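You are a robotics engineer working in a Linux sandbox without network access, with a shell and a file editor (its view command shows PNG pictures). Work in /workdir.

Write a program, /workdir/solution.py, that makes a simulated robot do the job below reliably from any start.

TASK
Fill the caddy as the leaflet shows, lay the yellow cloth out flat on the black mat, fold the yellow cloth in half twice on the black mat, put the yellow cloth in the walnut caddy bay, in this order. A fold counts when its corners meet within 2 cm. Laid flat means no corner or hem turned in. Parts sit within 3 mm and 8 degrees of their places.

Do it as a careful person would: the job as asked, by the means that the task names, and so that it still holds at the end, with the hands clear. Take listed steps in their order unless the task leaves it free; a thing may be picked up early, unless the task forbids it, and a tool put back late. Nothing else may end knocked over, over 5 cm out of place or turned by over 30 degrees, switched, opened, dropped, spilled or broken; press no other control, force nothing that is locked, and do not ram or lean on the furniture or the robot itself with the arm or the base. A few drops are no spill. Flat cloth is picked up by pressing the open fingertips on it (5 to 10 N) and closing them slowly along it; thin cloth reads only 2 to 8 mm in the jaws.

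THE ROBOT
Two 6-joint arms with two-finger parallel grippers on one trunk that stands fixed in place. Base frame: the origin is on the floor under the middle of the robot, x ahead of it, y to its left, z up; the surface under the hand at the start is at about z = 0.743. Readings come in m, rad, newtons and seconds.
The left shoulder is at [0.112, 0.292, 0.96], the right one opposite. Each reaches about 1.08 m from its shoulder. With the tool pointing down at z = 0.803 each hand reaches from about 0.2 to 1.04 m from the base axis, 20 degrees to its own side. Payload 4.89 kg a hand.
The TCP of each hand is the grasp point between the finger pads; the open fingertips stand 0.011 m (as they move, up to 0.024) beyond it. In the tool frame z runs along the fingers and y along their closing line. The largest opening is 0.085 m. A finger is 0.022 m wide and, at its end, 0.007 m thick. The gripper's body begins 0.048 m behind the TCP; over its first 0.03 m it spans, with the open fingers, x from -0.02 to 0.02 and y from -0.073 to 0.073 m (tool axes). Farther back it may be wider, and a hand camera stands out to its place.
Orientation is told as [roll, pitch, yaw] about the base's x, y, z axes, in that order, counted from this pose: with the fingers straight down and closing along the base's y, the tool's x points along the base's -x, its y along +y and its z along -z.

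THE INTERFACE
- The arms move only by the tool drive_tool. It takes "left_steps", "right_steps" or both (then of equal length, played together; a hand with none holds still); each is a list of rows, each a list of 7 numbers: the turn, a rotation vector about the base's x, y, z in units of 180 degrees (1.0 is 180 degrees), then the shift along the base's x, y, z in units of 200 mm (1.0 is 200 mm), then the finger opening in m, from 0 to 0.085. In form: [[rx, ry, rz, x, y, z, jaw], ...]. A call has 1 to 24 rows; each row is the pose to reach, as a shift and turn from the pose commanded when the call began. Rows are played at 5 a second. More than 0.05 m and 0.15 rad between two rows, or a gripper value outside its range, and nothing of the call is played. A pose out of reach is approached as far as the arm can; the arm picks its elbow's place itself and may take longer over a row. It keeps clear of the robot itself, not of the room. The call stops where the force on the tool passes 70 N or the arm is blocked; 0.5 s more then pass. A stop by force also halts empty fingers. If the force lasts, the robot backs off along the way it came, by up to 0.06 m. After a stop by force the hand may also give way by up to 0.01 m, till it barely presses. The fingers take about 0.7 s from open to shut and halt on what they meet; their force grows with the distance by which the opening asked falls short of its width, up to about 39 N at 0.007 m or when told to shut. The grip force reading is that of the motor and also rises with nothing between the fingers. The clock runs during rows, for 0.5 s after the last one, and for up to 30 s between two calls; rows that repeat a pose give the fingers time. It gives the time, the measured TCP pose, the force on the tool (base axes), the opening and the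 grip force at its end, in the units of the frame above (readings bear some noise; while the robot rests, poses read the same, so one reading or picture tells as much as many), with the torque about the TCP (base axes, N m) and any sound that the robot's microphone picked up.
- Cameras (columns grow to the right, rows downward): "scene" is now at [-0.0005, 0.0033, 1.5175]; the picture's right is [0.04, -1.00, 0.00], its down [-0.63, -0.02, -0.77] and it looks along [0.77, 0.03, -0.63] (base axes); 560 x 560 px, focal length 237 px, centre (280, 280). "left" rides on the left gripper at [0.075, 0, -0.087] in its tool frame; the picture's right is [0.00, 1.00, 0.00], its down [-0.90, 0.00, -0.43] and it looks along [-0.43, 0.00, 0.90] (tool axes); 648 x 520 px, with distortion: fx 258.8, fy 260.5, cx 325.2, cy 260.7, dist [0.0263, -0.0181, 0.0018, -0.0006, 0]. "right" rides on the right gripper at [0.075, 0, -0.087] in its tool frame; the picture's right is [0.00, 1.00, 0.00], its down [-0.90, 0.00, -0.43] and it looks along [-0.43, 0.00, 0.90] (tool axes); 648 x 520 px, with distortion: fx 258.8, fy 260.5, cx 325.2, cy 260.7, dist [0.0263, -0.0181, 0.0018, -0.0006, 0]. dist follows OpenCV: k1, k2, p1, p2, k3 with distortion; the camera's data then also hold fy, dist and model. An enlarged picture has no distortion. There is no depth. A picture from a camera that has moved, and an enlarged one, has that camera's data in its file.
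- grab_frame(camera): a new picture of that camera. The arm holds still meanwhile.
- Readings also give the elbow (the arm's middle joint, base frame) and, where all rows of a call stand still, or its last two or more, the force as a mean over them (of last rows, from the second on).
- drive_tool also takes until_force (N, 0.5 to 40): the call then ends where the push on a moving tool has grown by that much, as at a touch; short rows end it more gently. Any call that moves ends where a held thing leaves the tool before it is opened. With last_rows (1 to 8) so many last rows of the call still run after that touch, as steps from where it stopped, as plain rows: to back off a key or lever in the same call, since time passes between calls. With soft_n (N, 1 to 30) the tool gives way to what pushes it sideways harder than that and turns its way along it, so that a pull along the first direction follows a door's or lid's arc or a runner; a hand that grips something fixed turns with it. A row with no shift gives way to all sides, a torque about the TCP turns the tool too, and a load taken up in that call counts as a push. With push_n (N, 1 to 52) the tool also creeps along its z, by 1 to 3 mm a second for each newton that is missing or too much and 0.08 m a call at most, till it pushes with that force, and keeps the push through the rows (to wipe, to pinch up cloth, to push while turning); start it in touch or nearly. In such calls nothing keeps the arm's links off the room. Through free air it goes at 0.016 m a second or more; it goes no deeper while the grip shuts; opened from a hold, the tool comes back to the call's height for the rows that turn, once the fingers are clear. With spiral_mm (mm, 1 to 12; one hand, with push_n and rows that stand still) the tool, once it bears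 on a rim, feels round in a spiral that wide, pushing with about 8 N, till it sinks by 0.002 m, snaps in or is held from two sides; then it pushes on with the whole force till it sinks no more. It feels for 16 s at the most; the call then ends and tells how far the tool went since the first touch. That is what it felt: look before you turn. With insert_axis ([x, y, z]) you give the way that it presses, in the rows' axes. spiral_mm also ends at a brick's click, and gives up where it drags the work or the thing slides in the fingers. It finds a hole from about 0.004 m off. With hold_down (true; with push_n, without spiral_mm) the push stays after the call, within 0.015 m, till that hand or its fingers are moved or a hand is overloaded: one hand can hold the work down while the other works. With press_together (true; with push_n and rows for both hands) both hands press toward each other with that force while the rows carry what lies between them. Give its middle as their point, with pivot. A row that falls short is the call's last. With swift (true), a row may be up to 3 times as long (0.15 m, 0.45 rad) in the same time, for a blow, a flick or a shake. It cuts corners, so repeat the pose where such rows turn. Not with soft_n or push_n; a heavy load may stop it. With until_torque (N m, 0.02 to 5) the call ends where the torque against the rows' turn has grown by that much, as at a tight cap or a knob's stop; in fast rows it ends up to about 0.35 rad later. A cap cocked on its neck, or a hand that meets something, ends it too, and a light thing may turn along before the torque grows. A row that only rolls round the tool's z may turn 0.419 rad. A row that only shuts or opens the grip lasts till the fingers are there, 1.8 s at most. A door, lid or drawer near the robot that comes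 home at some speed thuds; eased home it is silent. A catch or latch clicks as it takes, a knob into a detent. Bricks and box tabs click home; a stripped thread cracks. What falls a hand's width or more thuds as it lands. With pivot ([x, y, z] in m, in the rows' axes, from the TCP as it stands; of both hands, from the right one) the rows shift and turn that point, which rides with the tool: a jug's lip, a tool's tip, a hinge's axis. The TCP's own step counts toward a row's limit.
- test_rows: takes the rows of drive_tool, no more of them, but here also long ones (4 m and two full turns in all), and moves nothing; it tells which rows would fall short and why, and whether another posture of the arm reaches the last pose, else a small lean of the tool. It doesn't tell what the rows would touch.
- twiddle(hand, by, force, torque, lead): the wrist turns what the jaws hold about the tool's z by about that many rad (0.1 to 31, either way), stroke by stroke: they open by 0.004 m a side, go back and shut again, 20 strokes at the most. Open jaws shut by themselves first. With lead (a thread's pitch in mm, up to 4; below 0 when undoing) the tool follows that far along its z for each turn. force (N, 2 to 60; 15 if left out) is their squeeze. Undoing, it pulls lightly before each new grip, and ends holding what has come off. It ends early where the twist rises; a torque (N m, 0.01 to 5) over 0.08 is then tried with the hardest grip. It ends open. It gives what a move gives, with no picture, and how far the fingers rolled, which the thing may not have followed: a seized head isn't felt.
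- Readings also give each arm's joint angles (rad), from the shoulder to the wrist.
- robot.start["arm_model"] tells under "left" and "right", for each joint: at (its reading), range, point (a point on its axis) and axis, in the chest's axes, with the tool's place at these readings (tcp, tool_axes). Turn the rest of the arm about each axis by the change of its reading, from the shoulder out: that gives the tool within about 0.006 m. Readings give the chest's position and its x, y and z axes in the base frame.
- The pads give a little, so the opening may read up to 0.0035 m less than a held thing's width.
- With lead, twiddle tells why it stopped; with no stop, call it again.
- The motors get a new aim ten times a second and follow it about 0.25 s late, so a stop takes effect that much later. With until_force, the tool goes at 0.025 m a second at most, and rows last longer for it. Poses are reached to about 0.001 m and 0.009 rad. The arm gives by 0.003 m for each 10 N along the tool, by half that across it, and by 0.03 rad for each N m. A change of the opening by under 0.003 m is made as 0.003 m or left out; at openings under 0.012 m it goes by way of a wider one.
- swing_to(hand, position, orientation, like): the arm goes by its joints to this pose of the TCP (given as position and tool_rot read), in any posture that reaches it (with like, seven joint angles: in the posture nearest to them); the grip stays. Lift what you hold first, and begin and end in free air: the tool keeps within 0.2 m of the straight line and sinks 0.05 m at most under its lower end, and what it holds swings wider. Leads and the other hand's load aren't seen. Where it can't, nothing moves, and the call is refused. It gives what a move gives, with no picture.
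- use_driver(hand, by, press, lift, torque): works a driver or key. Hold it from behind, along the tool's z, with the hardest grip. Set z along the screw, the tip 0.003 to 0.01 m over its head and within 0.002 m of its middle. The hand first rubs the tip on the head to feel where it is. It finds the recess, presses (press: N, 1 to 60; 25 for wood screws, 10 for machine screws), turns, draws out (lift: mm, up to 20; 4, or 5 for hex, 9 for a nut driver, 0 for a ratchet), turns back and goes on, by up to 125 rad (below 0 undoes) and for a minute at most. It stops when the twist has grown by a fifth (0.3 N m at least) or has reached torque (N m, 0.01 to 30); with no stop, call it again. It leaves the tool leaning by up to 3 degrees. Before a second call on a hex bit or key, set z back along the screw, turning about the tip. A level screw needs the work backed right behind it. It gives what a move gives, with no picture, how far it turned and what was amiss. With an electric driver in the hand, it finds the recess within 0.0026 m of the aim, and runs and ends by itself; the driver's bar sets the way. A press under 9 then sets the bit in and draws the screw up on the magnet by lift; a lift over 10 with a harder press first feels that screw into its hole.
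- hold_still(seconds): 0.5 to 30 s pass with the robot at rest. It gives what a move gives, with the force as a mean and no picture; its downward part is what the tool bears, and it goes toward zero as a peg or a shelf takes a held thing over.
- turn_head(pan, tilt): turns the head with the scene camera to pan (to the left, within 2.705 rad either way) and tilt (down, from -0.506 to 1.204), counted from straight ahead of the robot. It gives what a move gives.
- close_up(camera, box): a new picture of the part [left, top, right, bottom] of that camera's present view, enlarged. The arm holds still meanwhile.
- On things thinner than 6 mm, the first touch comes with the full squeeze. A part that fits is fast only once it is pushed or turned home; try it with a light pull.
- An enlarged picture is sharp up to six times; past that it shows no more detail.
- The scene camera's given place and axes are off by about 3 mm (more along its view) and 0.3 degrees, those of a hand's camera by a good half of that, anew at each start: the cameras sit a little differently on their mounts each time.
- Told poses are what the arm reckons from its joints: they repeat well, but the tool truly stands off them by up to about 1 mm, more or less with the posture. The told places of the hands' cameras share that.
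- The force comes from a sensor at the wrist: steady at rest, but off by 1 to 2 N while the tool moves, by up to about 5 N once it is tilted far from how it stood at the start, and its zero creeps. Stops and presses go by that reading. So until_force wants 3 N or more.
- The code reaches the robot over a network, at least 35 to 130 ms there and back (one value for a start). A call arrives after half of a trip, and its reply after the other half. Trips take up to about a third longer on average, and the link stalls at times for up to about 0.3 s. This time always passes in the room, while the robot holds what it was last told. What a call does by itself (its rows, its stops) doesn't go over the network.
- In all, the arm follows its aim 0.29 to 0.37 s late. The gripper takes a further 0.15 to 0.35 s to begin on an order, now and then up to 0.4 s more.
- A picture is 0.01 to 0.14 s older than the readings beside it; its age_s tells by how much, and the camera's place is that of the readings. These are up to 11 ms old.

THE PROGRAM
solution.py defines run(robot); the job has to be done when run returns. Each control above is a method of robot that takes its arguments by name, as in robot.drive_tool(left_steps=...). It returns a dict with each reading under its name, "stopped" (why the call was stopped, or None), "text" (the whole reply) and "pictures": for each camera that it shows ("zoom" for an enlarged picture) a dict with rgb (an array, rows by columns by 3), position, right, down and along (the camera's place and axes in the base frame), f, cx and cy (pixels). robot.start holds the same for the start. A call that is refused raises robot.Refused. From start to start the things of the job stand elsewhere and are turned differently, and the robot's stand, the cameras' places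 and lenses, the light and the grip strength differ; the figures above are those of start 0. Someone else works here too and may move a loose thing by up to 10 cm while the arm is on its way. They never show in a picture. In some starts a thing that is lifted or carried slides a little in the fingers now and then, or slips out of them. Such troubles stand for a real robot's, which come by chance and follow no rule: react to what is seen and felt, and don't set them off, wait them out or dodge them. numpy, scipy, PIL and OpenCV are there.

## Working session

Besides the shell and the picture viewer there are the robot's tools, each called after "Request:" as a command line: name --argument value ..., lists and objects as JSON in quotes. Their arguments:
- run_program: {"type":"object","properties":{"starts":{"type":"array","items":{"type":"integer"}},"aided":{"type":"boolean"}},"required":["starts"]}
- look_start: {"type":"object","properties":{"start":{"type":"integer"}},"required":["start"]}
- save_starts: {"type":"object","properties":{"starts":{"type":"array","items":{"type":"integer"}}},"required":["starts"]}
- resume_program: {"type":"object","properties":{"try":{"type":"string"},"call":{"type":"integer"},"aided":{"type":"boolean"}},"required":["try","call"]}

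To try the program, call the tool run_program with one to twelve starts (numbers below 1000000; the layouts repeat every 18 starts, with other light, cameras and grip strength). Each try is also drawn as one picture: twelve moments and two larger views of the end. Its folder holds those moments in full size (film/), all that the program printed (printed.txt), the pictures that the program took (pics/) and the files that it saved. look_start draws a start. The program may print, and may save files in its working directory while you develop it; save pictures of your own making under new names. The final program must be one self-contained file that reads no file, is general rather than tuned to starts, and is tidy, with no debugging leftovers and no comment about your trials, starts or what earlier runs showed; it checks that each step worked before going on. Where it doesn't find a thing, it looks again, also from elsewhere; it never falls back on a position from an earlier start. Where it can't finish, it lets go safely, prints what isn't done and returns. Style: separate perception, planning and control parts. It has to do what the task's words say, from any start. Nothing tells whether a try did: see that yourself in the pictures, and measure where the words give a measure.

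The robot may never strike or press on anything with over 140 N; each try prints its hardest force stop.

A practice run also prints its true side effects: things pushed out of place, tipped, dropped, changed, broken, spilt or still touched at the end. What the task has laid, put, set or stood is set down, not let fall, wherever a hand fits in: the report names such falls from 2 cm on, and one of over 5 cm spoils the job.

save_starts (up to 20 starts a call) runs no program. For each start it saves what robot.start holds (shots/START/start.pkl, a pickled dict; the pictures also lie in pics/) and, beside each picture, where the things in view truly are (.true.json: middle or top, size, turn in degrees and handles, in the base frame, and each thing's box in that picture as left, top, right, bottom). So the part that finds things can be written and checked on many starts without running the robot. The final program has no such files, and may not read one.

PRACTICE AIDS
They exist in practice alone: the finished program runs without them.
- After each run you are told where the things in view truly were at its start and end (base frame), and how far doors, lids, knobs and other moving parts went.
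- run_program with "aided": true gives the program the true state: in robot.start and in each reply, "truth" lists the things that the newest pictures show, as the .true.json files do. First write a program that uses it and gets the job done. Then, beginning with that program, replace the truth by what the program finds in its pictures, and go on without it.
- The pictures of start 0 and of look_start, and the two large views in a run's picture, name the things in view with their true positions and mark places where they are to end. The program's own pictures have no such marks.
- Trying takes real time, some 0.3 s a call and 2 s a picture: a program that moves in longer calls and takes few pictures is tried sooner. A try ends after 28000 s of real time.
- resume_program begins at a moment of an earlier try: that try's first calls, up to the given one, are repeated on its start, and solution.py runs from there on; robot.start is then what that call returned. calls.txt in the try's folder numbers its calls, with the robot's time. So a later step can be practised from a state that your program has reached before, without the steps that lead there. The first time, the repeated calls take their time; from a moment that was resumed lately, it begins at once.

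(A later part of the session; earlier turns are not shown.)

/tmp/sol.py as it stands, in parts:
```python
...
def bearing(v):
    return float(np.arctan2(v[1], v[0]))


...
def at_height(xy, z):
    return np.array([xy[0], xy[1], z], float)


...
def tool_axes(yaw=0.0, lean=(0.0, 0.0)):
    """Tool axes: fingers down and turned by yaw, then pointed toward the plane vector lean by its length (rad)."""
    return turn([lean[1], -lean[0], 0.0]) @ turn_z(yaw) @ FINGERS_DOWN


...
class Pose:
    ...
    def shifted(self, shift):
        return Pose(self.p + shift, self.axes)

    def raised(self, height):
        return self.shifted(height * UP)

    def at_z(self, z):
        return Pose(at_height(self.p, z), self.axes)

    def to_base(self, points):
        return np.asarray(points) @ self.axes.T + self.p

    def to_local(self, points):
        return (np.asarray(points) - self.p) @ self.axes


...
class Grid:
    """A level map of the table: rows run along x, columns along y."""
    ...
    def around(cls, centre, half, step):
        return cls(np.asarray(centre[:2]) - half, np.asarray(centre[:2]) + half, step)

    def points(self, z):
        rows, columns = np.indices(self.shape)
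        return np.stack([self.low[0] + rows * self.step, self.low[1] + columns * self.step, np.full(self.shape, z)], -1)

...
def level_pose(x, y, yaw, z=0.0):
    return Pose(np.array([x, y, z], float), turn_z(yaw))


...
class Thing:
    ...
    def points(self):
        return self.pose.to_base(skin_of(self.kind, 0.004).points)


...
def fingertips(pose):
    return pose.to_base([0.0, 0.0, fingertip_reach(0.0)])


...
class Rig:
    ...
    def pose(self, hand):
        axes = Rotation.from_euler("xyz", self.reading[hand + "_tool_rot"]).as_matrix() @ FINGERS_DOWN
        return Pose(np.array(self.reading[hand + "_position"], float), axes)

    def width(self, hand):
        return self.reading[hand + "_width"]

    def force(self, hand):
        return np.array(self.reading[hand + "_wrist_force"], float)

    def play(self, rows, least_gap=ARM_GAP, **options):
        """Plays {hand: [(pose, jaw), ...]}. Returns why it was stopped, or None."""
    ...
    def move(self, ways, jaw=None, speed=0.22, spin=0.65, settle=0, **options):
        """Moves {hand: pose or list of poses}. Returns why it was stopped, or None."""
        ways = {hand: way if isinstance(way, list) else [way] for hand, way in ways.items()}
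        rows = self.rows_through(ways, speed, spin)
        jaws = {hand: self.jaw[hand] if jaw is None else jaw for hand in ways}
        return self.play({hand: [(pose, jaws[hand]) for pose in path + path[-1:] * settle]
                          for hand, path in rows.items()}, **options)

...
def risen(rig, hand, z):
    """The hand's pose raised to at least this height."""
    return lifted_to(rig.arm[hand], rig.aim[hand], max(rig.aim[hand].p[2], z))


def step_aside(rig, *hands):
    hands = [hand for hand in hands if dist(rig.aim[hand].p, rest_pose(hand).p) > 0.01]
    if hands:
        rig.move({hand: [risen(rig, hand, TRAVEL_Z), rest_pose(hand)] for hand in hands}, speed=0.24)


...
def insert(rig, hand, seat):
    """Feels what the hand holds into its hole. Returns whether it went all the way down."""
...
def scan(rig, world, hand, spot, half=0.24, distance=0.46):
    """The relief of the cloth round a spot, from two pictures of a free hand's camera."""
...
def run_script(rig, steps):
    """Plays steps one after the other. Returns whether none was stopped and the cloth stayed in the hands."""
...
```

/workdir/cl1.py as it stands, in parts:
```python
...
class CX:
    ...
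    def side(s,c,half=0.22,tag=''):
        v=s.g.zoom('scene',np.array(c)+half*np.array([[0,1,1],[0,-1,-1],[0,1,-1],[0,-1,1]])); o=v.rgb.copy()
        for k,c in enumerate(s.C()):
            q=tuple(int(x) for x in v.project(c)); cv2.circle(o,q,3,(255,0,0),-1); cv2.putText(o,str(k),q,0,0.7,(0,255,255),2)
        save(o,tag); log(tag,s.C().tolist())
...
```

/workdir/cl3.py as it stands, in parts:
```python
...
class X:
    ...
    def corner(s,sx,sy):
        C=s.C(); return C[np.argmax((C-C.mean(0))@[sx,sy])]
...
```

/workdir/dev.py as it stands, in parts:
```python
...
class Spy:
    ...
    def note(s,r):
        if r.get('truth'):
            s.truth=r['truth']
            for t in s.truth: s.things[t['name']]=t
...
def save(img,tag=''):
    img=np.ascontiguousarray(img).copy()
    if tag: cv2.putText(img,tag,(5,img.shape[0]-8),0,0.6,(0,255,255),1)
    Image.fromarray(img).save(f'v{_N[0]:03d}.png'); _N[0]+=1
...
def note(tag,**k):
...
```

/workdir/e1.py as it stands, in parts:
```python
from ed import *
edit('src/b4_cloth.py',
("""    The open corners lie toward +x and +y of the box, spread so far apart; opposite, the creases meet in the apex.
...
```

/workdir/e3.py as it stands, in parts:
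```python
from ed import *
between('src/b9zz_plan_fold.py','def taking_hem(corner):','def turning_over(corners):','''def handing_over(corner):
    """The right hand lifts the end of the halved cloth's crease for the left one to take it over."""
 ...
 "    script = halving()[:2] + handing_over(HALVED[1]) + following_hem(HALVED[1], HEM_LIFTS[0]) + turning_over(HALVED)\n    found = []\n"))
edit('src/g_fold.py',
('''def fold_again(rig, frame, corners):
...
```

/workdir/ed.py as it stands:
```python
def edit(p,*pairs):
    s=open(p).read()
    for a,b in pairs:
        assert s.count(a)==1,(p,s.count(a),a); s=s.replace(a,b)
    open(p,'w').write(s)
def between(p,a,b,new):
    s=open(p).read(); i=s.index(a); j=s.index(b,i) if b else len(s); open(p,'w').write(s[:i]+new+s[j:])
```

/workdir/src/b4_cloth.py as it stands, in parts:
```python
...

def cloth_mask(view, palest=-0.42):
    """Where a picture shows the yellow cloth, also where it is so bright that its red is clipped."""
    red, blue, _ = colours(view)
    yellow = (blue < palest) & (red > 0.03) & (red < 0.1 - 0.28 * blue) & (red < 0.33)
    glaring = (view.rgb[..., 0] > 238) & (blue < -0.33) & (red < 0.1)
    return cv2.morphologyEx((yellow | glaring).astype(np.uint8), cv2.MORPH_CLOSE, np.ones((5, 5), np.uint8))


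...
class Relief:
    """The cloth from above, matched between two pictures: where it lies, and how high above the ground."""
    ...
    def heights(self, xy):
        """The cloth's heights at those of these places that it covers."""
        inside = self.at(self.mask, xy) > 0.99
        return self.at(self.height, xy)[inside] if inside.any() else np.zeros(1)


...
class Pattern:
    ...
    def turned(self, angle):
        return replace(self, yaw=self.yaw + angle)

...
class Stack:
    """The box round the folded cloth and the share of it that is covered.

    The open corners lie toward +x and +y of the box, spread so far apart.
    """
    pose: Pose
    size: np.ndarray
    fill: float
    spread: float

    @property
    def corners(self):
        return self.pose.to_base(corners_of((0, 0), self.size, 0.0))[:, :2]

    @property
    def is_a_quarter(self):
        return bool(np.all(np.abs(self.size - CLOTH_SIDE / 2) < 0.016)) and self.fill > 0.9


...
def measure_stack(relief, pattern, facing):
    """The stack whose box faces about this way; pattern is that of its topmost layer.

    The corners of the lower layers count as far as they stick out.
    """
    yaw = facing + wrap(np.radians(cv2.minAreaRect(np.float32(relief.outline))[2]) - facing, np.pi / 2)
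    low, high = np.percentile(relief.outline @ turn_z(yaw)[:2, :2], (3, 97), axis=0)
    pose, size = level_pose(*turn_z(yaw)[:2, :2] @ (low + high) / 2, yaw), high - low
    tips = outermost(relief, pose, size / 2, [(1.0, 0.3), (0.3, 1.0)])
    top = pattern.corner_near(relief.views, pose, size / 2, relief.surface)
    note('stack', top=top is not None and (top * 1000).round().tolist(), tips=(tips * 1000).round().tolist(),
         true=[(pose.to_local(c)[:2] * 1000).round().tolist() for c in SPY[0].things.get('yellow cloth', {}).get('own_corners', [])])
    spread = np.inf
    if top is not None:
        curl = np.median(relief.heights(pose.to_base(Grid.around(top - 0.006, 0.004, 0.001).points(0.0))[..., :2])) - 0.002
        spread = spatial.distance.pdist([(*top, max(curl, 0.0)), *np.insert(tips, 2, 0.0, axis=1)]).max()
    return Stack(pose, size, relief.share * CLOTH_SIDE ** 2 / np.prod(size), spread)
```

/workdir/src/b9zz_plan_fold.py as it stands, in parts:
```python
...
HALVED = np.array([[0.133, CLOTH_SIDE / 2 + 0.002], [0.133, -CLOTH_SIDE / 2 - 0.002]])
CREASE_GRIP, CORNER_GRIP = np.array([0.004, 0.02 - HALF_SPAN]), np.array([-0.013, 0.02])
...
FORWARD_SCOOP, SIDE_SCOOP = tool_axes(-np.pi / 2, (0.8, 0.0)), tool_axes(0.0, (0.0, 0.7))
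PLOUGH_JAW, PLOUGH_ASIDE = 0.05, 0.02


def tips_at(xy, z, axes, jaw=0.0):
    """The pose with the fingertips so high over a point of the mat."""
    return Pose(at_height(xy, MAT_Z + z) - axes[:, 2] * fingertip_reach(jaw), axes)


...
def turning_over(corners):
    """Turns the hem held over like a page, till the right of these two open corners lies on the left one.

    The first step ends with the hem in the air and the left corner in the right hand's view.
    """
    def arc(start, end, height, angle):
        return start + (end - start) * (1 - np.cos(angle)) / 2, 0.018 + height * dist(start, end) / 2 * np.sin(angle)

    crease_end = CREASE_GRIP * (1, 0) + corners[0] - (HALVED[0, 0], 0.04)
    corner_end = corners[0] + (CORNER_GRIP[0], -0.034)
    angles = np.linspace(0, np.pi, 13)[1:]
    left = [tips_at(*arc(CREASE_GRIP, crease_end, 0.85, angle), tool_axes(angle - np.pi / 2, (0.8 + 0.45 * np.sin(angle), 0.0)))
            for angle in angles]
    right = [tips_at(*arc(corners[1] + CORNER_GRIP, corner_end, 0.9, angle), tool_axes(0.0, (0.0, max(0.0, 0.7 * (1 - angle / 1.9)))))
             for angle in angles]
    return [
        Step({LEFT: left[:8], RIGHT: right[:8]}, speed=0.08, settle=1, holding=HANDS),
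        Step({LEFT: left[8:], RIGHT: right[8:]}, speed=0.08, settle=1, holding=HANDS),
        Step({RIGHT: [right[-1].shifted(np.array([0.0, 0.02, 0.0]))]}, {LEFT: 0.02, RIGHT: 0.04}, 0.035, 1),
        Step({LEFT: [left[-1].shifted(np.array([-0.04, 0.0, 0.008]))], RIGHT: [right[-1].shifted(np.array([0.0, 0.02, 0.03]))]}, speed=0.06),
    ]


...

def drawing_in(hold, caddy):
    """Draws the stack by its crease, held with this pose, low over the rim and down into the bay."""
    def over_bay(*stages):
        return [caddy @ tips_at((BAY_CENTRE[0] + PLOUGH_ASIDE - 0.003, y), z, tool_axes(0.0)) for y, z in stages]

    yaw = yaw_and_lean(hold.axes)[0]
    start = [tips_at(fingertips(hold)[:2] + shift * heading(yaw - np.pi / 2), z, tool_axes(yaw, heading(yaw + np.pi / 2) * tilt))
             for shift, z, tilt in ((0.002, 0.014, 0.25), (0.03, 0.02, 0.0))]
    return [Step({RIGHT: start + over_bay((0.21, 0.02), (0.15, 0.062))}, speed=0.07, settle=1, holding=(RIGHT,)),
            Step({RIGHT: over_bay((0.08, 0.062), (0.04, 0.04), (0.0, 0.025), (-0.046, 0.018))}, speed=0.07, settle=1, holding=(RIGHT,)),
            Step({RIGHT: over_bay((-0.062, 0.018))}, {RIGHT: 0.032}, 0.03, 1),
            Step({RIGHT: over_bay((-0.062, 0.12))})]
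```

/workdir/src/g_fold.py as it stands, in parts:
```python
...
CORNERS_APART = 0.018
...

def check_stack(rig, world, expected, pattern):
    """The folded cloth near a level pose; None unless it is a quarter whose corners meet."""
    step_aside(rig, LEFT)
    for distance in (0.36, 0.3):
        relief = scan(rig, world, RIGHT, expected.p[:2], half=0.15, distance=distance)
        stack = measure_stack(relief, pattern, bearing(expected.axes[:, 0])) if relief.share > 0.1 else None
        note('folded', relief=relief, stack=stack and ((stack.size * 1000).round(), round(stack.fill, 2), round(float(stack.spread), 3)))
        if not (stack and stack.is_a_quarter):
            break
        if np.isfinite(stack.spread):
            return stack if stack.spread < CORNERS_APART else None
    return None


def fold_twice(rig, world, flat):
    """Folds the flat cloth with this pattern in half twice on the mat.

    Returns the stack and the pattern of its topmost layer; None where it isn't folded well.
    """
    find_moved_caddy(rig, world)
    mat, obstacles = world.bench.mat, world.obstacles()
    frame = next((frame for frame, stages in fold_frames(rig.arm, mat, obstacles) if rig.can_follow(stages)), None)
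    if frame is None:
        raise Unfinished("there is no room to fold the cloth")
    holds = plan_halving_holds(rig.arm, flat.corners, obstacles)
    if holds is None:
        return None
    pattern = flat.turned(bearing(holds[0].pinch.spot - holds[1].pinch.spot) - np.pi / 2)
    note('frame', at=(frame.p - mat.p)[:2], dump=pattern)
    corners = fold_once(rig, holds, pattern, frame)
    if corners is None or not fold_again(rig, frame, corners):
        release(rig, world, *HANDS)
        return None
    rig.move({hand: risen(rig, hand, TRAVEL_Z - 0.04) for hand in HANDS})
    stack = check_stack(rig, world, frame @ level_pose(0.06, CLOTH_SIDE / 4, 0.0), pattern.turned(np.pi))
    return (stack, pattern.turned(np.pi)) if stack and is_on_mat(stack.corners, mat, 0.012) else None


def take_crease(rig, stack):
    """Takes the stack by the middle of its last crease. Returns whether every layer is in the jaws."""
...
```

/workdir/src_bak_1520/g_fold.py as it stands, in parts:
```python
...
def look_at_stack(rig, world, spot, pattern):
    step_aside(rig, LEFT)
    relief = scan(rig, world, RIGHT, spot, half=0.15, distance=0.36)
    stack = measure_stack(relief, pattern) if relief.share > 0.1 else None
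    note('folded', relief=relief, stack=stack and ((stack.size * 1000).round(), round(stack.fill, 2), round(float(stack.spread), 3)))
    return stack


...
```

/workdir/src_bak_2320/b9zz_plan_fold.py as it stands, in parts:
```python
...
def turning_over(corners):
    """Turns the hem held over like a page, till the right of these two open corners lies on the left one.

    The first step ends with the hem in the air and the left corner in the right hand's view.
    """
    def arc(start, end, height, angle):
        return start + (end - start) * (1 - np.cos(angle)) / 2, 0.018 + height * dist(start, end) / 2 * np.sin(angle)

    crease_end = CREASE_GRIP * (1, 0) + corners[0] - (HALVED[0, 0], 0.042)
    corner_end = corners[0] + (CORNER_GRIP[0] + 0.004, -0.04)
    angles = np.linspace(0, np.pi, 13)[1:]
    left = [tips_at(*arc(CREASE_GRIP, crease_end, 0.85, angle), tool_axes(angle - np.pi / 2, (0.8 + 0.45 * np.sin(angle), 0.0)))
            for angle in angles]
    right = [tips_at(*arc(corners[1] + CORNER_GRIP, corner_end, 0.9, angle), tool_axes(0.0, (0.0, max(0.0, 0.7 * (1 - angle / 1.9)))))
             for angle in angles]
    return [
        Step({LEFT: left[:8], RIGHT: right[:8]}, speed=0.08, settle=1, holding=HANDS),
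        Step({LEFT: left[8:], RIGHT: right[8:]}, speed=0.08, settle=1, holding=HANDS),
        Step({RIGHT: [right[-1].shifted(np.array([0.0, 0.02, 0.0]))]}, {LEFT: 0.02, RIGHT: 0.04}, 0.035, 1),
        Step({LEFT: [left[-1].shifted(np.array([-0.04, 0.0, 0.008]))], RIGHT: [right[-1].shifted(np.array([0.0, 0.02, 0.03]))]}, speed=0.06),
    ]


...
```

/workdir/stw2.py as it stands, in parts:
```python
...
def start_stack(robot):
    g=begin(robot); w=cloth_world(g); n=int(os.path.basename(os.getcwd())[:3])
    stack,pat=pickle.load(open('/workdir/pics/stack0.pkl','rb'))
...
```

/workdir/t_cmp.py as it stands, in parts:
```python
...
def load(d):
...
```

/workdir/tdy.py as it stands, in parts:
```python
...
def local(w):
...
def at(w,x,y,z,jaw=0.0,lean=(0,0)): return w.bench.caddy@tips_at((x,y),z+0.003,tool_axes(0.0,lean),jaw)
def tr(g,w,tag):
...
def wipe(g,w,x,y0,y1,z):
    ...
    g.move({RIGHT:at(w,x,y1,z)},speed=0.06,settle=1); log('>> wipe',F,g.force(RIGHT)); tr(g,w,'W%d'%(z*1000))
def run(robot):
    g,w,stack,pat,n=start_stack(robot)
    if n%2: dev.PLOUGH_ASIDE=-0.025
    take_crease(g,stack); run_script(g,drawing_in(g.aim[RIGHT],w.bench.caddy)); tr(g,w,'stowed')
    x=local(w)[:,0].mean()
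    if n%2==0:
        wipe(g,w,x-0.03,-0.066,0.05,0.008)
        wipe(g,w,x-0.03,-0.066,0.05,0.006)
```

View /tmp/m.png

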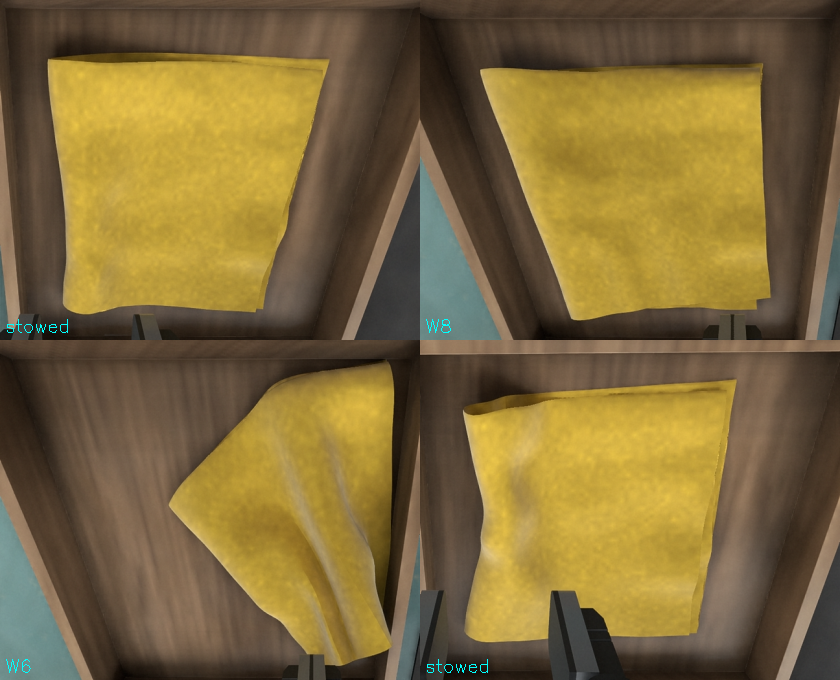

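```bash
cd /workdir; for d in runs/07[5-9]_start0 runs/08*_start0; do echo -n "$d "; grep -h ">> plough\|>> T s3\|>> T s4\|>> T s2\|folded" $d/log.txt | cut -c1-110 | sed 's/>> //; s/\[.*\]//' | tr '\n' '|' | cut -c1-330; echo; done; python3 - <<'E'
s=open('tdy.py').read()
s=s[:s.index('def run(robot)')]+'''def run(robot):
    g,w,stack,pat,n=start_stack(robot)
    dev.PLOUGH_ASIDE=(-0.035,-0.025)[n%2]
    stack.pose=stack.pose.shifted(np.array([0,(0.002,-0.002)[n%2],0]))
    take_crease(g,stack); run_script(g,drawing_in(g.aim[RIGHT],w.bench.caddy)); tr(g,w,'stowed')
    x=local(w)[:,0].mean()
    if n%2==0: wipe(g,w,x-0.03,-0.06,0.0,0.009)
'''
open('tdy.py','w').write(s)
E
```

```text
runs/075_start0 T s2      sp 32/32 8,-22,-1 -6,7,3 -4,6,3 1,8,-4 z 8 w 31.9|T s3      sp 32/32 8,-22,-1 -6,7,3 -4,6,3 1,8,-4 z 8 w 31.9|0 folded 0.27  {} spread 32: 8,-250,7 -6,-221,11 -4,-222,11 1,-220,4 @ 20|

runs/076_start0 T s2      sp 14/15 5,-7,2 2,1,2 -3,2,0 -3,5,-4 z 8 w 32.3|T s3      sp 14/15 5,-7,2 2,1,2 -3,2,0 -3,5,-4 z 8 w 32.3|0 folded 0.26  {} spread 14: 35,-280,10 32,-272,10 27,-271,8 27,-268,4 @ 20|

runs/077_start0 T s2      sp  8/19 -1,1,7 0,1,4 -2,3,0 4,-4,-11 z 22 w 2.3|T s3      sp 12/21 -2,-3,6 -2,0,6 -1,7,2 7,-2,-13 z 18 w 50.5|T s4      sp 12/21 -2,-3,6 -2,0,6 -1,7,2 7,-2,-13 z 18 w 50.5|0 folded 0.24  {} spread 12: 6,-385,24 6,-382,24 7,-375,20 15,-384,5 @ 22|

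runs/078_start0 T s2      sp 19/36 -5,5,17 0,1,-1 -3,3,-2 9,-9,-14 z 23 w 1.5|T s3      sp 20/21 3,4,3 -1,2,-7 -10,-4,5 10,0,0 z 19 w 49.8|0 folded 0.25  {} spread 26: 7,-382,11 4,-385,6 -7,-398,12 17,-388,12 @ 29|

runs/079_start0 T s2      sp 10/10 -1,-4,1 -3,-4,0 1,3,1 3,5,-1 z 7 w 1.9|T s3      sp 11/11 -1,-4,1 -3,-4,0 1,3,0 3,6,-2 z 7 w 50.2|0 folded 0.25  {} spread 12: -145,-254,9 -147,-254,8 -143,-247,8 -141,-244,6 @ 22|

runs/081_start0 
runs/082_start0 T s2      sp 15/28 7,-6,-18 -7,1,6 -2,0,5 2,6,6 z 25 w 25.1|T s3      sp 15/28 7,-6,-18 -7,1,6 -2,0,5 2,6,6 z 25 w 25.1|0 folded 0.25  {} spread 16: -6,-230,8 -20,-223,32 -15,-224,31 -11,-218,32 @ 34|

runs/083_start0 plough 0.0 0.0055 0.4 0.042 0.004 w 0.0072 |plough 0.04 0.0075 0.55 0.042 0.008 w 0.0095 |plough -0.04 0.004 0.4 0.042 0.008 w 0.0027 |plough 0 0.0055 0.4 0.042 0.013 w 0.0023 |0 folded 0.24  {} spread 17: 10,153,7 6,159,6 10,166,8 16,169,1 @ 37|

runs/084_start0 0 folded 0.26 ), np.float64(0.99), 0.012)} spread 7: 18,163,8 14,169,9 12,1|plough {'w': 0.0065, 'rise': 0.0075}|1 folded 0.26 ), np.float64(0.96), 0.021)} spread 20: 1,-244,9 0,-244,8 -2,|

runs/085_start0 plough 0.042 0.0075 0.55 0.006 0.0 w 0.0042 38.8 |

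runs/086_start0 plough 0.06 0.0065 0.5 0.006 0.02 w 0.0042 38.7 |

runs/087_start0 plough 0.05 0.011 0.6 0.006 0.02 w 0.0042 38.8 |

runs/088_start0 plough 0.042 0.0075 0.55 0.006 0.0 w 0.0068 20.0 |T s2      sp 15/16 4,-8,1 0,0,2 -3,1,0 -1,7,-4 z 7 w 31.9|T s3      sp 15/16 4,-8,1 0,0,2 -3,1,0 -1,7,-4 z 7 w 31.9|0 folded 0.25 ), np.float64(0.96), 0.017)} spread 16: 23,-275,9 19,-267,10 |

runs/089_start0 plough 0.05 0.011 0.6 0.006 0.02 w 0.0042 38.8 |T s2      sp  4/ 6 1,-2,2 0,-1,2 -2,-1,0 1,3,-3 z 7 w 31.9|T s3      sp  4/ 6 1,-2,2 0,-1,2 -2,-1,0 1,3,-3 z 7 w 31.9|0 folded 0.23 ), np.float64(0.93), 0.006)} spread 4: -13,-265,9 -14,-264,9 |
```

Request:
resume_program --try "074_start0" --call 195 --aided true

```text
start 0: the program ran to its end; ended at 474 s after 22 calls; force stops 0; side effects: none; picture: runs/094_start0/film.png
truly, at the start (base frame, m): table oil bottle middle [0.774, 0.377, 0.784], turned -178.0 degrees; wood soap bottle middle [0.806, 0.225, 0.78], turned -103.0 degrees; touch up pen middle [0.813, 0.435, 0.792], turned -90.0 degrees; cork block middle [0.894, 0.285, 0.763], turned 140.0 degrees; wax tin middle [0.736, 0.256, 0.758], turned 47.0 degrees; wax applicator middle [0.879, 0.463, 0.765], turned 92.0 degrees; filler stick middle [0.839, 0.501, 0.766], turned -176.0 degrees; filler stick middle [0.669, 0.337, 0.766], turned -126.0 degrees; filler stick middle [0.958, 0.379, 0.766], turned -73.0 degrees; yellow cloth middle [0.576, 0.372, 0.762], its own corners [[0.529, 0.411, 0.741], [0.563, 0.317, 0.741], [0.535, 0.358, 0.789], [0.609, 0.491, 0.741]], 20% lying open; black mat top [0.662, 0.015, 0.743], turned -90.0 degrees; walnut caddy bay top [0.601, -0.305, 0.746], turned -90.0 degrees; pen holder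 middle [0.747, 0.435, 0.752], turned -90.0 degrees; walnut caddy middle [0.657, -0.305, 0.757], turned -90.0 degrees
truly, at the end (base frame, m): table oil bottle middle [0.774, 0.377, 0.784], turned -178.0 degrees; wood soap bottle middle [0.806, 0.225, 0.78], turned -103.0 degrees; touch up pen middle [0.813, 0.435, 0.792], turned -90.0 degrees; cork block middle [0.894, 0.285, 0.763], turned 140.0 degrees; wax tin middle [0.736, 0.256, 0.758], turned 47.0 degrees; wax applicator middle [0.879, 0.463, 0.765], turned 92.0 degrees; filler stick middle [0.839, 0.501, 0.766], turned -176.0 degrees; filler stick middle [0.669, 0.337, 0.766], turned -126.0 degrees; yellow cloth middle [0.591, -0.275, 0.751], its own corners [[0.646, -0.205, 0.766], [0.639, -0.204, 0.767], [0.64, -0.204, 0.755], [0.645, -0.204, 0.747]], 24% lying open; black mat top [0.662, 0.015, 0.743], turned -90.0 degrees; walnut caddy bay top [0.601, -0.305, 0.746], turned -90.0 degrees; walnut caddy middle [0.657, -0.305, 0.757], turned -90.0 degrees; pen holder middle [0.747, 0.435, 0.752], turned -90.0 degrees
```

Request:
resume_program --try "074_start0" --call 195 --aided true

```text
start 0: the program ran to its end; ended at 468 s after 17 calls; force stops 0; side effects: none; picture: runs/095_start0/film.png
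truly, at the start (base frame, m): table oil bottle middle [0.774, 0.377, 0.784], turned -178.0 degrees; wood soap bottle middle [0.806, 0.225, 0.78], turned -103.0 degrees; touch up pen middle [0.813, 0.435, 0.792], turned -90.0 degrees; cork block middle [0.894, 0.285, 0.763], turned 140.0 degrees; wax tin middle [0.736, 0.256, 0.758], turned 47.0 degrees; wax applicator middle [0.879, 0.463, 0.765], turned 92.0 degrees; filler stick middle [0.839, 0.501, 0.766], turned -176.0 degrees; filler stick middle [0.669, 0.337, 0.766], turned -126.0 degrees; filler stick middle [0.958, 0.379, 0.766], turned -73.0 degrees; yellow cloth middle [0.576, 0.372, 0.762], its own corners [[0.529, 0.411, 0.741], [0.563, 0.317, 0.741], [0.535, 0.358, 0.789], [0.609, 0.491, 0.741]], 20% lying open; black mat top [0.662, 0.015, 0.743], turned -90.0 degrees; walnut caddy bay top [0.601, -0.305, 0.746], turned -90.0 degrees; pen holder middle [0.747, 0.435, 0.752], turned -90.0 degrees; walnut caddy middle [0.657, -0.305, 0.757], turned -90.0 degrees
truly, at the end (base frame, m): table oil bottle middle [0.774, 0.377, 0.784], turned -178.0 degrees; wood soap bottle middle [0.806, 0.225, 0.78], turned -103.0 degrees; touch up pen middle [0.813, 0.435, 0.792], turned -90.0 degrees; cork block middle [0.894, 0.285, 0.763], turned 140.0 degrees; wax tin middle [0.736, 0.256, 0.758], turned 47.0 degrees; wax applicator middle [0.879, 0.463, 0.765], turned 92.0 degrees; filler stick middle [0.839, 0.501, 0.766], turned -176.0 degrees; filler stick middle [0.669, 0.337, 0.766], turned -126.0 degrees; yellow cloth middle [0.594, -0.314, 0.75], its own corners [[0.66, -0.247, 0.752], [0.654, -0.236, 0.755], [0.65, -0.235, 0.752], [0.653, -0.233, 0.747]], 24% lying open; black mat top [0.662,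 0.015, 0.743], turned -90.0 degrees; walnut caddy bay top [0.601, -0.305, 0.746], turned -90.0 degrees; walnut caddy middle [0.657, -0.305, 0.757], turned -90.0 degrees; pen holder middle [0.747, 0.435, 0.752], turned -90.0 degrees
```

```bash
cd /workdir; for d in $(ls -d runs/* | tail -2); do echo $d; grep -h ">>" $d/log.txt | cut -c1-200; done; python3 - <<'E'
from PIL import Image
import glob
fs=sorted(glob.glob('runs/094_start0/v*.png'))+sorted(glob.glob('runs/095_start0/v*.png'))
m=Image.new('RGB',(1260,340))
for i,f in enumerate(fs[:3]): m.paste(Image.open(f),(420*i,0))
m.save('/tmp/m.png')
E
```

```text
runs/094_start0
>> match {'score': 0.74}
>> stack {'top': [77.0, 70.0], 'tips': [[75.0, 68.0], [69.0, 75.0]], 'true': [[74.0, 69.0], [69.0, 75.0], [67.0, 73.0], [71.0, 75.0]]}
>> plough {'w': 0.0084, 'rise': 0.011}
>> T stowed    sp 21/21 11,55,6 1,69,10 -3,71,7 1,73,1
>> wipe [-0.1 -0.1  0.2] [ 1.6 -0.2 -0.3]
>> T W9        sp  7/20 -11,101,20 -18,102,21 -17,102,9 -12,102,1
runs/095_start0
>> match {'score': 0.73}
>> stack {'top': [78.0, 69.0], 'tips': [[75.0, 67.0], [69.0, 75.0]], 'true': [[74.0, 69.0], [69.0, 74.0], [67.0, 72.0], [71.0, 74.0]]}
>> plough {'w': 0.0087, 'rise': 0.011}
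>> T stowed    sp 15/16 3,59,6 -3,70,9 -7,71,6 -4,73,1
```

View /tmp/m.png

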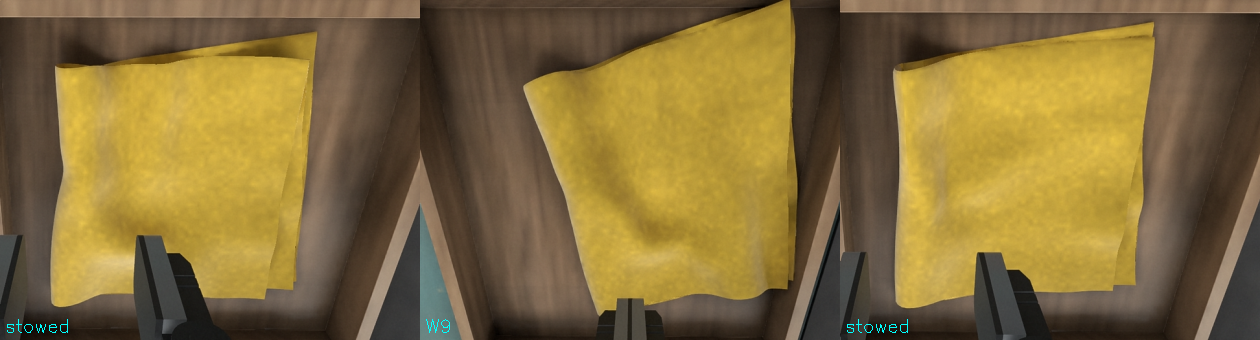

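```bash
cd /workdir; python3 - <<'E'
from ed import *
edit('src/b4_cloth.py',
('''    The open corners lie toward +x and +y of the box, spread so far apart.
    """
    pose: Pose
    size: np.ndarray
    fill: float
    spread: float
''','''    The open corners lie toward +x and +y of the box, spread so far apart, and the topmost one falls so much short along y.
    crease is a point on the ground at the last crease, near the open side.
    """
    pose: Pose
    size: np.ndarray
    fill: float
    crease: np.ndarray
    spread: float = np.inf
    short: float = 0.0
'''))
between('src/b4_cloth.py','''    spread = np.inf
    if top is not None:''','''np.prod(size), spread)''','''XXX''')
s=open('src/b4_cloth.py').read(); print(s[s.index('XXX')-300:][:500])
E
```

```text
rner_near(relief.views, pose, size / 2, relief.surface)
    note('stack', top=top is not None and (top * 1000).round().tolist(), tips=(tips * 1000).round().tolist(),
         true=[(pose.to_local(c)[:2] * 1000).round().tolist() for c in SPY[0].things.get('yellow cloth', {}).get('own_corners', [])])
XXXnp.prod(size), spread)
```

```bash
cd /workdir; cat ed.py; grep -n "def fingertip_reach" -A6 src/a_geometry.py; grep -n "^def room" -A14 src/b9_plan_parts.py; grep -n "def furniture_points" -A16 src/*.py
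```

```text
def edit(p,*pairs):
    s=open(p).read()
    for a,b in pairs:
        assert s.count(a)==1,(p,s.count(a),a); s=s.replace(a,b)
    open(p,'w').write(s)
def between(p,a,b,new):
    s=open(p).read(); i=s.index(a); j=s.index(b,i) if b else len(s); open(p,'w').write(s[:i]+new+s[j:])
108:def fingertip_reach(jaw):
109-    """How far the fingertips stand beyond the TCP at this opening."""
110-    return 0.024 - 0.057 + np.sqrt(0.057 ** 2 - (jaw / 2 - 0.006) ** 2)
111-
112-
113-class View:
114-    """A picture together with its camera."""
77:def room(arm, body, pose, obstacles, girth=0.07):
78-    """The clearance of a hand and its wrist, taken as so thick, at a pose; negative where the arm can't take it."""
79-    spare, *joints = arm.posture(pose)
80-    if spare <= 0.002:
81-        return -1.0
82-    high = obstacles[obstacles[:, 2] > min(joint[2] for joint in joints) - 0.1]
83-    wrist = min((np.linalg.norm(high - joint, axis=1).min(initial=1.0) for joint in joints)) - girth
84-    return min(body.gap(pose, obstacles), wrist, *(joint[2] - MAT_Z - girth for joint in joints))
85-
86-
87-def route(arm, body, start, goal, obstacles, bench, lift=0.0):
88-    """Poses that lead up, across and down to above the goal, as low as is clear; None where there are none."""
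89-    lobby = bench.mat.to_base([-0.06, 0.0, 0.0])
90-    detours = [[], [Pose(np.array([min(start.p[0], lobby[0]), start.p[1], 0.0]), start.axes)],
91-               [Pose(np.array([min(goal.p[0], lobby[0]), goal.p[1], 0.0]), goal.axes)]]
src/b9_plan_parts.py:42:def furniture_points(bench):
src/b9_plan_parts.py-43-    """Points on the caddy and the leaflet."""
src/b9_plan_parts.py-44-    top = Grid.around((0, 0), max(CADDY_SIZE) / 2, 0.005).points(CADDY_Z).reshape(-1, 3)
src/b9_plan_parts.py-45-    top = top[np.all(np.abs(top[:, :2]) <= np.array(CADDY_SIZE) / 2, axis=1)
src/b9_plan_parts.py-46-              & np.any(np.abs(top[:, :2] - BAY_CENTRE) >= np.array(BAY_SIZE) / 2, axis=1)]
src/b9_plan_parts.py-47-    rims = [rim(centre, size, CADDY_Z, 0.004, 0)[0] for centre, size in (((0, 0), CADDY_SIZE), (BAY_CENTRE, BAY_SIZE))]
src/b9_plan_parts.py-48-    depth, width, height = np.array(LEAFLET_SIZE) + (0.02, 0.024, 0.005)
src/b9_plan_parts.py-49-    sheet = [rim((0, 0), (0.03 + (depth - 0.03) * (1 - share), width), TABLE_Z + height * share, 0.009, 0)[0]
src/b9_plan_parts.py-50-             for share in np.linspace(0, 1, 30)]
src/b9_plan_parts.py-51-    return np.vstack([bench.caddy.to_base(np.vstack([top, *rims])), bench.leaflet.to_base(np.vstack(sheet))])
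src/b9_plan_parts.py-52-
src/b9_plan_parts.py-53-
src/b9_plan_parts.py-54-class World:
src/b9_plan_parts.py-55-    """What is known of the table: the fixed things, the loose ones, the parts set in, and points on all else."""
src/b9_plan_parts.py-56-
src/b9_plan_parts.py-57-    def __init__(self, bench):
src/b9_plan_parts.py-58-        self.bench = bench
```

```bash
cd /workdir; python3 - <<'E'
from ed import *
edit('src/b4_cloth.py',
('''XXXnp.prod(size), spread)
''','''    strip = pose.to_local(np.insert(relief.outline, 2, 0.0, axis=1))[:, :2] - (size[0] / 2 - SMOOTHING_INSET, 0.0)
    edge = strip[(np.abs(strip[:, 0]) < FINGER_WIDTH / 2) & (strip[:, 1] < 0), 1].max(initial=-size[1] / 2)
    crease = at_height(pose.to_base([size[0] / 2 - SMOOTHING_INSET, edge, 0.0]), float(relief.at(relief.ground, pose.p)))
    stack = Stack(pose, size, relief.share * CLOTH_SIDE ** 2 / np.prod(size), crease)
    if top is not None:
        top = top - CORNER_DROOP
        curl = np.median(relief.heights(pose.to_base(Grid.around(top - 0.003, 0.004, 0.001).points(0.0))[..., :2])) - 0.002
        stack.spread = spatial.distance.pdist([(*top, max(curl, 0.0)), *np.insert(tips, 2, 0.0, axis=1)]).max()
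        stack.short = tips[:, 1].max() - top[1]
    return stack
'''),
('''def cloth_mask(view''','''SMOOTHING_INSET = 0.028
CORNER_DROOP = 0.003  # how far a loose corner lies within the place that its flat pattern gives


def cloth_mask(view'''))
edit('src/b9zz_plan_fold.py',
('''(HALVED[0, 0], 0.04)''','''(HALVED[0, 0], 0.042)'''),
('''corners[0] + (CORNER_GRIP[0], -0.034)''','''corners[0] + (CORNER_GRIP[0] + 0.004, -0.0385)'''),
('''def drawing_in(''','''def smoothing(stack):
    """The poses and openings with which one fingertip pins the stack's crease while the other smooths its top layer forward."""
    inward, yaw = stack.pose.axes[:2, 1], bearing(stack.pose.axes[:, 0])
    rows = []
    for jaw in np.linspace(0, MAX_JAW - 0.002, 18):
        tilt = min(0.15, SMOOTHING_RISE / (jaw + FINGER_THICKNESS))
        height = stack.crease[2] - MAT_Z + 0.004 + (jaw / 2 + FINGER_THICKNESS) * tilt
        rows.append((tips_at(stack.crease[:2] + inward * (0.012 + jaw / 2), height, tool_axes(yaw, inward * tilt), jaw), jaw))
    return rows


def drawing_in('''),
('''PLOUGH_JAW, PLOUGH_ASIDE = 0.05, 0.02
''','''PLOUGH_JAW, PLOUGH_ASIDE = 0.05, 0.02
SMOOTHING_RISE = 0.0025
'''))
between('src/g_fold.py','def check_stack','def fold_twice','''def look_at_stack(rig, world, expected, pattern):
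    """The folded cloth near a level pose; None unless it is a quarter of the whole."""
    step_aside(rig, LEFT)
    for distance in (0.36, 0.3):
        relief = scan(rig, world, RIGHT, expected.p[:2], half=0.15, distance=distance)
        stack = measure_stack(relief, pattern, bearing(expected.axes[:, 0])) if relief.share > 0.1 else None
        note('folded', relief=relief, stack=stack and ((stack.size * 1000).round(), round(stack.fill, 2), round(float(stack.spread), 3), round(float(stack.short), 3)))
        if not (stack and stack.is_a_quarter):
            return None
        if np.isfinite(stack.spread):
            break
    return stack


def smooth_top(rig, stack):
    """Smooths the slack of the stack's top layer out toward its open corner."""
    rows = smoothing(stack)
    first = rows[0][0]
    if not (rig.move({RIGHT: [first.at_z(TRAVEL_Z), first.raised(0.035)]}, jaw=0.0) or rig.move({RIGHT: first.raised(0.003)}, speed=0.06)):
        rig.play({RIGHT: [(rig.aim[RIGHT], 0.0)] * 5}, push_n=5)
        rise = np.clip(rig.aim[RIGHT].p[2] - first.p[2], -0.005, 0.005)
        F = rig.force(RIGHT)
        rig.play({RIGHT: [(pose.raised(rise), jaw) for pose, jaw in rows + rows[-1:] * 2]})
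        note('smooth', rise=round(rise * 1000, 1), F0=F, F=rig.force(RIGHT), w=rig.width(RIGHT))
    rig.move({RIGHT: risen(rig, RIGHT, MAT_Z + 0.08)})


def check_stack(rig, world, expected, pattern):
    """The folded cloth near a level pose, smoothed where its top layer falls short; None unless its corners meet."""
    stack = look_at_stack(rig, world, expected, pattern)
    for allowed in (0.012, 0.016):
        if stack and stack.short > allowed:
            smooth_top(rig, stack)
            stack = look_at_stack(rig, world, stack.pose, pattern)
    return stack if stack and stack.spread < CORNERS_APART else None


''')
s=open('tdy.py').read()
s=s[:s.index('def run(robot)')]+'''def run(robot):
    g,w,stack,pat,n=start_stack(robot)
    dev.PLOUGH_ASIDE=(-0.035,0.02)[n%2]
    stack.pose=stack.pose.shifted(np.array([0,(0.002,0)[n%2],0]))
    take_crease(g,stack); run_script(g,drawing_in(g.aim[RIGHT],w.bench.caddy)); tr(g,w,'stowed')
    e=w.bench.caddy@level_pose(*BAY_CENTRE,0.0)
    for rise in (0.0025,0.001):
        dev.SMOOTHING_RISE=rise
        stack=look_at_stack(g,w,e,pat); smooth_top(g,stack); tr(g,w,'iron%d'%(rise*1e4))
'''
open('tdy.py','w').write(s)
E
python3 - <<'E'
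import pickle,glob
from tdy import *
import dev
class S: things={}; truth=None
SPY[0]=S
pat=pickle.load(open(sorted(glob.glob('runs/090_start232/d*_frame.pkl'))[-1],'rb'))
v,c,h,b,t=pickle.load(open('runs/090_start232/n076_folded.pkl','rb'))
r=Relief(v,b,c,0.15); s=measure_stack(r,pat.turned(np.pi),0); print(s.crease,s.pose.p,s.size,s.spread,s.short); rows=smoothing(s); print(fingertips(rows[0][0]),rows[-1][0].p)
E
rm -f log.txt
```

```text
[ 0.6464 -0.3295  0.746 ] [ 0.6013 -0.2555  0.    ] [0.1504 0.1514] 0.015383992116302914 0.014500000000000006
[ 0.6468 -0.3175  0.7511] [ 0.6479 -0.2763  0.7629]
```

Request:
resume_program --try "074_start0" --call 195 --aided true

```text
start 0: the program ran to its end; ended at 511 s after 39 calls; force stops 0; side effects: none; picture: runs/096_start0/film.png
truly, at the start (base frame, m): table oil bottle middle [0.774, 0.377, 0.784], turned -178.0 degrees; wood soap bottle middle [0.806, 0.225, 0.78], turned -103.0 degrees; touch up pen middle [0.813, 0.435, 0.792], turned -90.0 degrees; cork block middle [0.894, 0.285, 0.763], turned 140.0 degrees; wax tin middle [0.736, 0.256, 0.758], turned 47.0 degrees; wax applicator middle [0.879, 0.463, 0.765], turned 92.0 degrees; filler stick middle [0.839, 0.501, 0.766], turned -176.0 degrees; filler stick middle [0.669, 0.337, 0.766], turned -126.0 degrees; filler stick middle [0.958, 0.379, 0.766], turned -73.0 degrees; yellow cloth middle [0.576, 0.372, 0.762], its own corners [[0.529, 0.411, 0.741], [0.563, 0.317, 0.741], [0.535, 0.358, 0.789], [0.609, 0.491, 0.741]], 20% lying open; black mat top [0.662, 0.015, 0.743], turned -90.0 degrees; walnut caddy bay top [0.601, -0.305, 0.746], turned -90.0 degrees; pen holder middle [0.747, 0.435, 0.752], turned -90.0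 degrees; walnut caddy middle [0.657, -0.305, 0.757], turned -90.0 degrees
truly, at the end (base frame, m): table oil bottle middle [0.774, 0.377, 0.784], turned -178.0 degrees; wood soap bottle middle [0.806, 0.225, 0.78], turned -103.0 degrees; touch up pen middle [0.813, 0.435, 0.792], turned -90.0 degrees; cork block middle [0.894, 0.285, 0.763], turned 140.0 degrees; wax tin middle [0.736, 0.256, 0.758], turned 47.0 degrees; wax applicator middle [0.879, 0.463, 0.765], turned 92.0 degrees; filler stick middle [0.839, 0.501, 0.766], turned -176.0 degrees; filler stick middle [0.669, 0.337, 0.766], turned -126.0 degrees; yellow cloth middle [0.597, -0.328, 0.749], its own corners [[0.669, -0.262, 0.752], [0.668, -0.263, 0.751], [0.661, -0.254, 0.752], [0.665, -0.252, 0.747]], 26% lying open; black mat top [0.662, 0.015, 0.743], turned -90.0 degrees; walnut caddy bay top [0.601, -0.305, 0.746], turned -90.0 degrees; walnut caddy middle [0.657, -0.305, 0.757], turned -90.0 degrees; pen holder middle [0.747, 0.435, 0.752], turned -90.0 degrees
```

```bash
cd /workdir; for d in $(ls -d runs/* | tail -1); do echo $d; grep -h ">>" $d/log.txt | grep -v match | cut -c1-200; done; python3 - <<'E'
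from PIL import Image
import glob
fs=[f for f in sorted(glob.glob(sorted(glob.glob('runs/*'))[-1]+'/v*.png')) if Image.open(f).size==(420,340)]
m=Image.new('RGB',(1260,340))
for i,f in enumerate(fs[:3]): m.paste(Image.open(f),(420*i,0))
m.save('/tmp/m.png')
E
```

```text
runs/096_start0
>> stack {'top': [78.0, 69.0], 'tips': [[75.0, 68.0], [69.0, 75.0]], 'true': [[74.0, 69.0], [70.0, 74.0], [68.0, 72.0], [72.0, 74.0]]}
>> plough {'w': 0.0068, 'rise': 0.011}
>> T stowed    sp 17/17 11,55,6 8,55,5 -1,67,6 3,70,1
>> stack {'top': [79.0, 61.0], 'tips': [[77.0, 59.0], [67.0, 73.0]], 'true': [[76.0, 60.0], [73.0, 60.0], [64.0, 72.0], [68.0, 75.0]]}
>> 0 folded 0.24 [] {'stack': (array([154., 147.]), np.float64(0.91), 0.018, 0.015)} spread 17: 5,-265,9 2,-265,8 -7,-253,9 -3,-250,4 @ 17
>> smooth {'rise': np.float64(-0.6), 'F0': array([0.5, 0.4, 4.3]), 'F': array([ 1.3, -1.4,  4.3]), 'w': 0.0836}
>> T iron25    sp 12/13 11,49,6 10,49,5 3,58,6 6,60,1
>> stack {'top': [79.0, 65.0], 'tips': [[77.0, 62.0], [69.0, 73.0]], 'true': [[76.0, 64.0], [75.0, 64.0], [68.0, 73.0], [71.0, 75.0]]}
>> 1 folded 0.26 [] {'stack': (array([153., 152.]), np.float64(0.97), 0.014, 0.012)} spread 12: 5,-271,9 4,-271,8 -3,-262,9 0,-260,4 @ 28
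>> smooth {'rise': np.float64(0.1), 'F0': array([0.5, 0.1, 4.7]), 'F': array([ 0.7, -2. ,  3.3]), 'w': 0.084}
>> T iron10    sp 11/12 12,44,6 11,43,5 4,52,6 8,54,1
```

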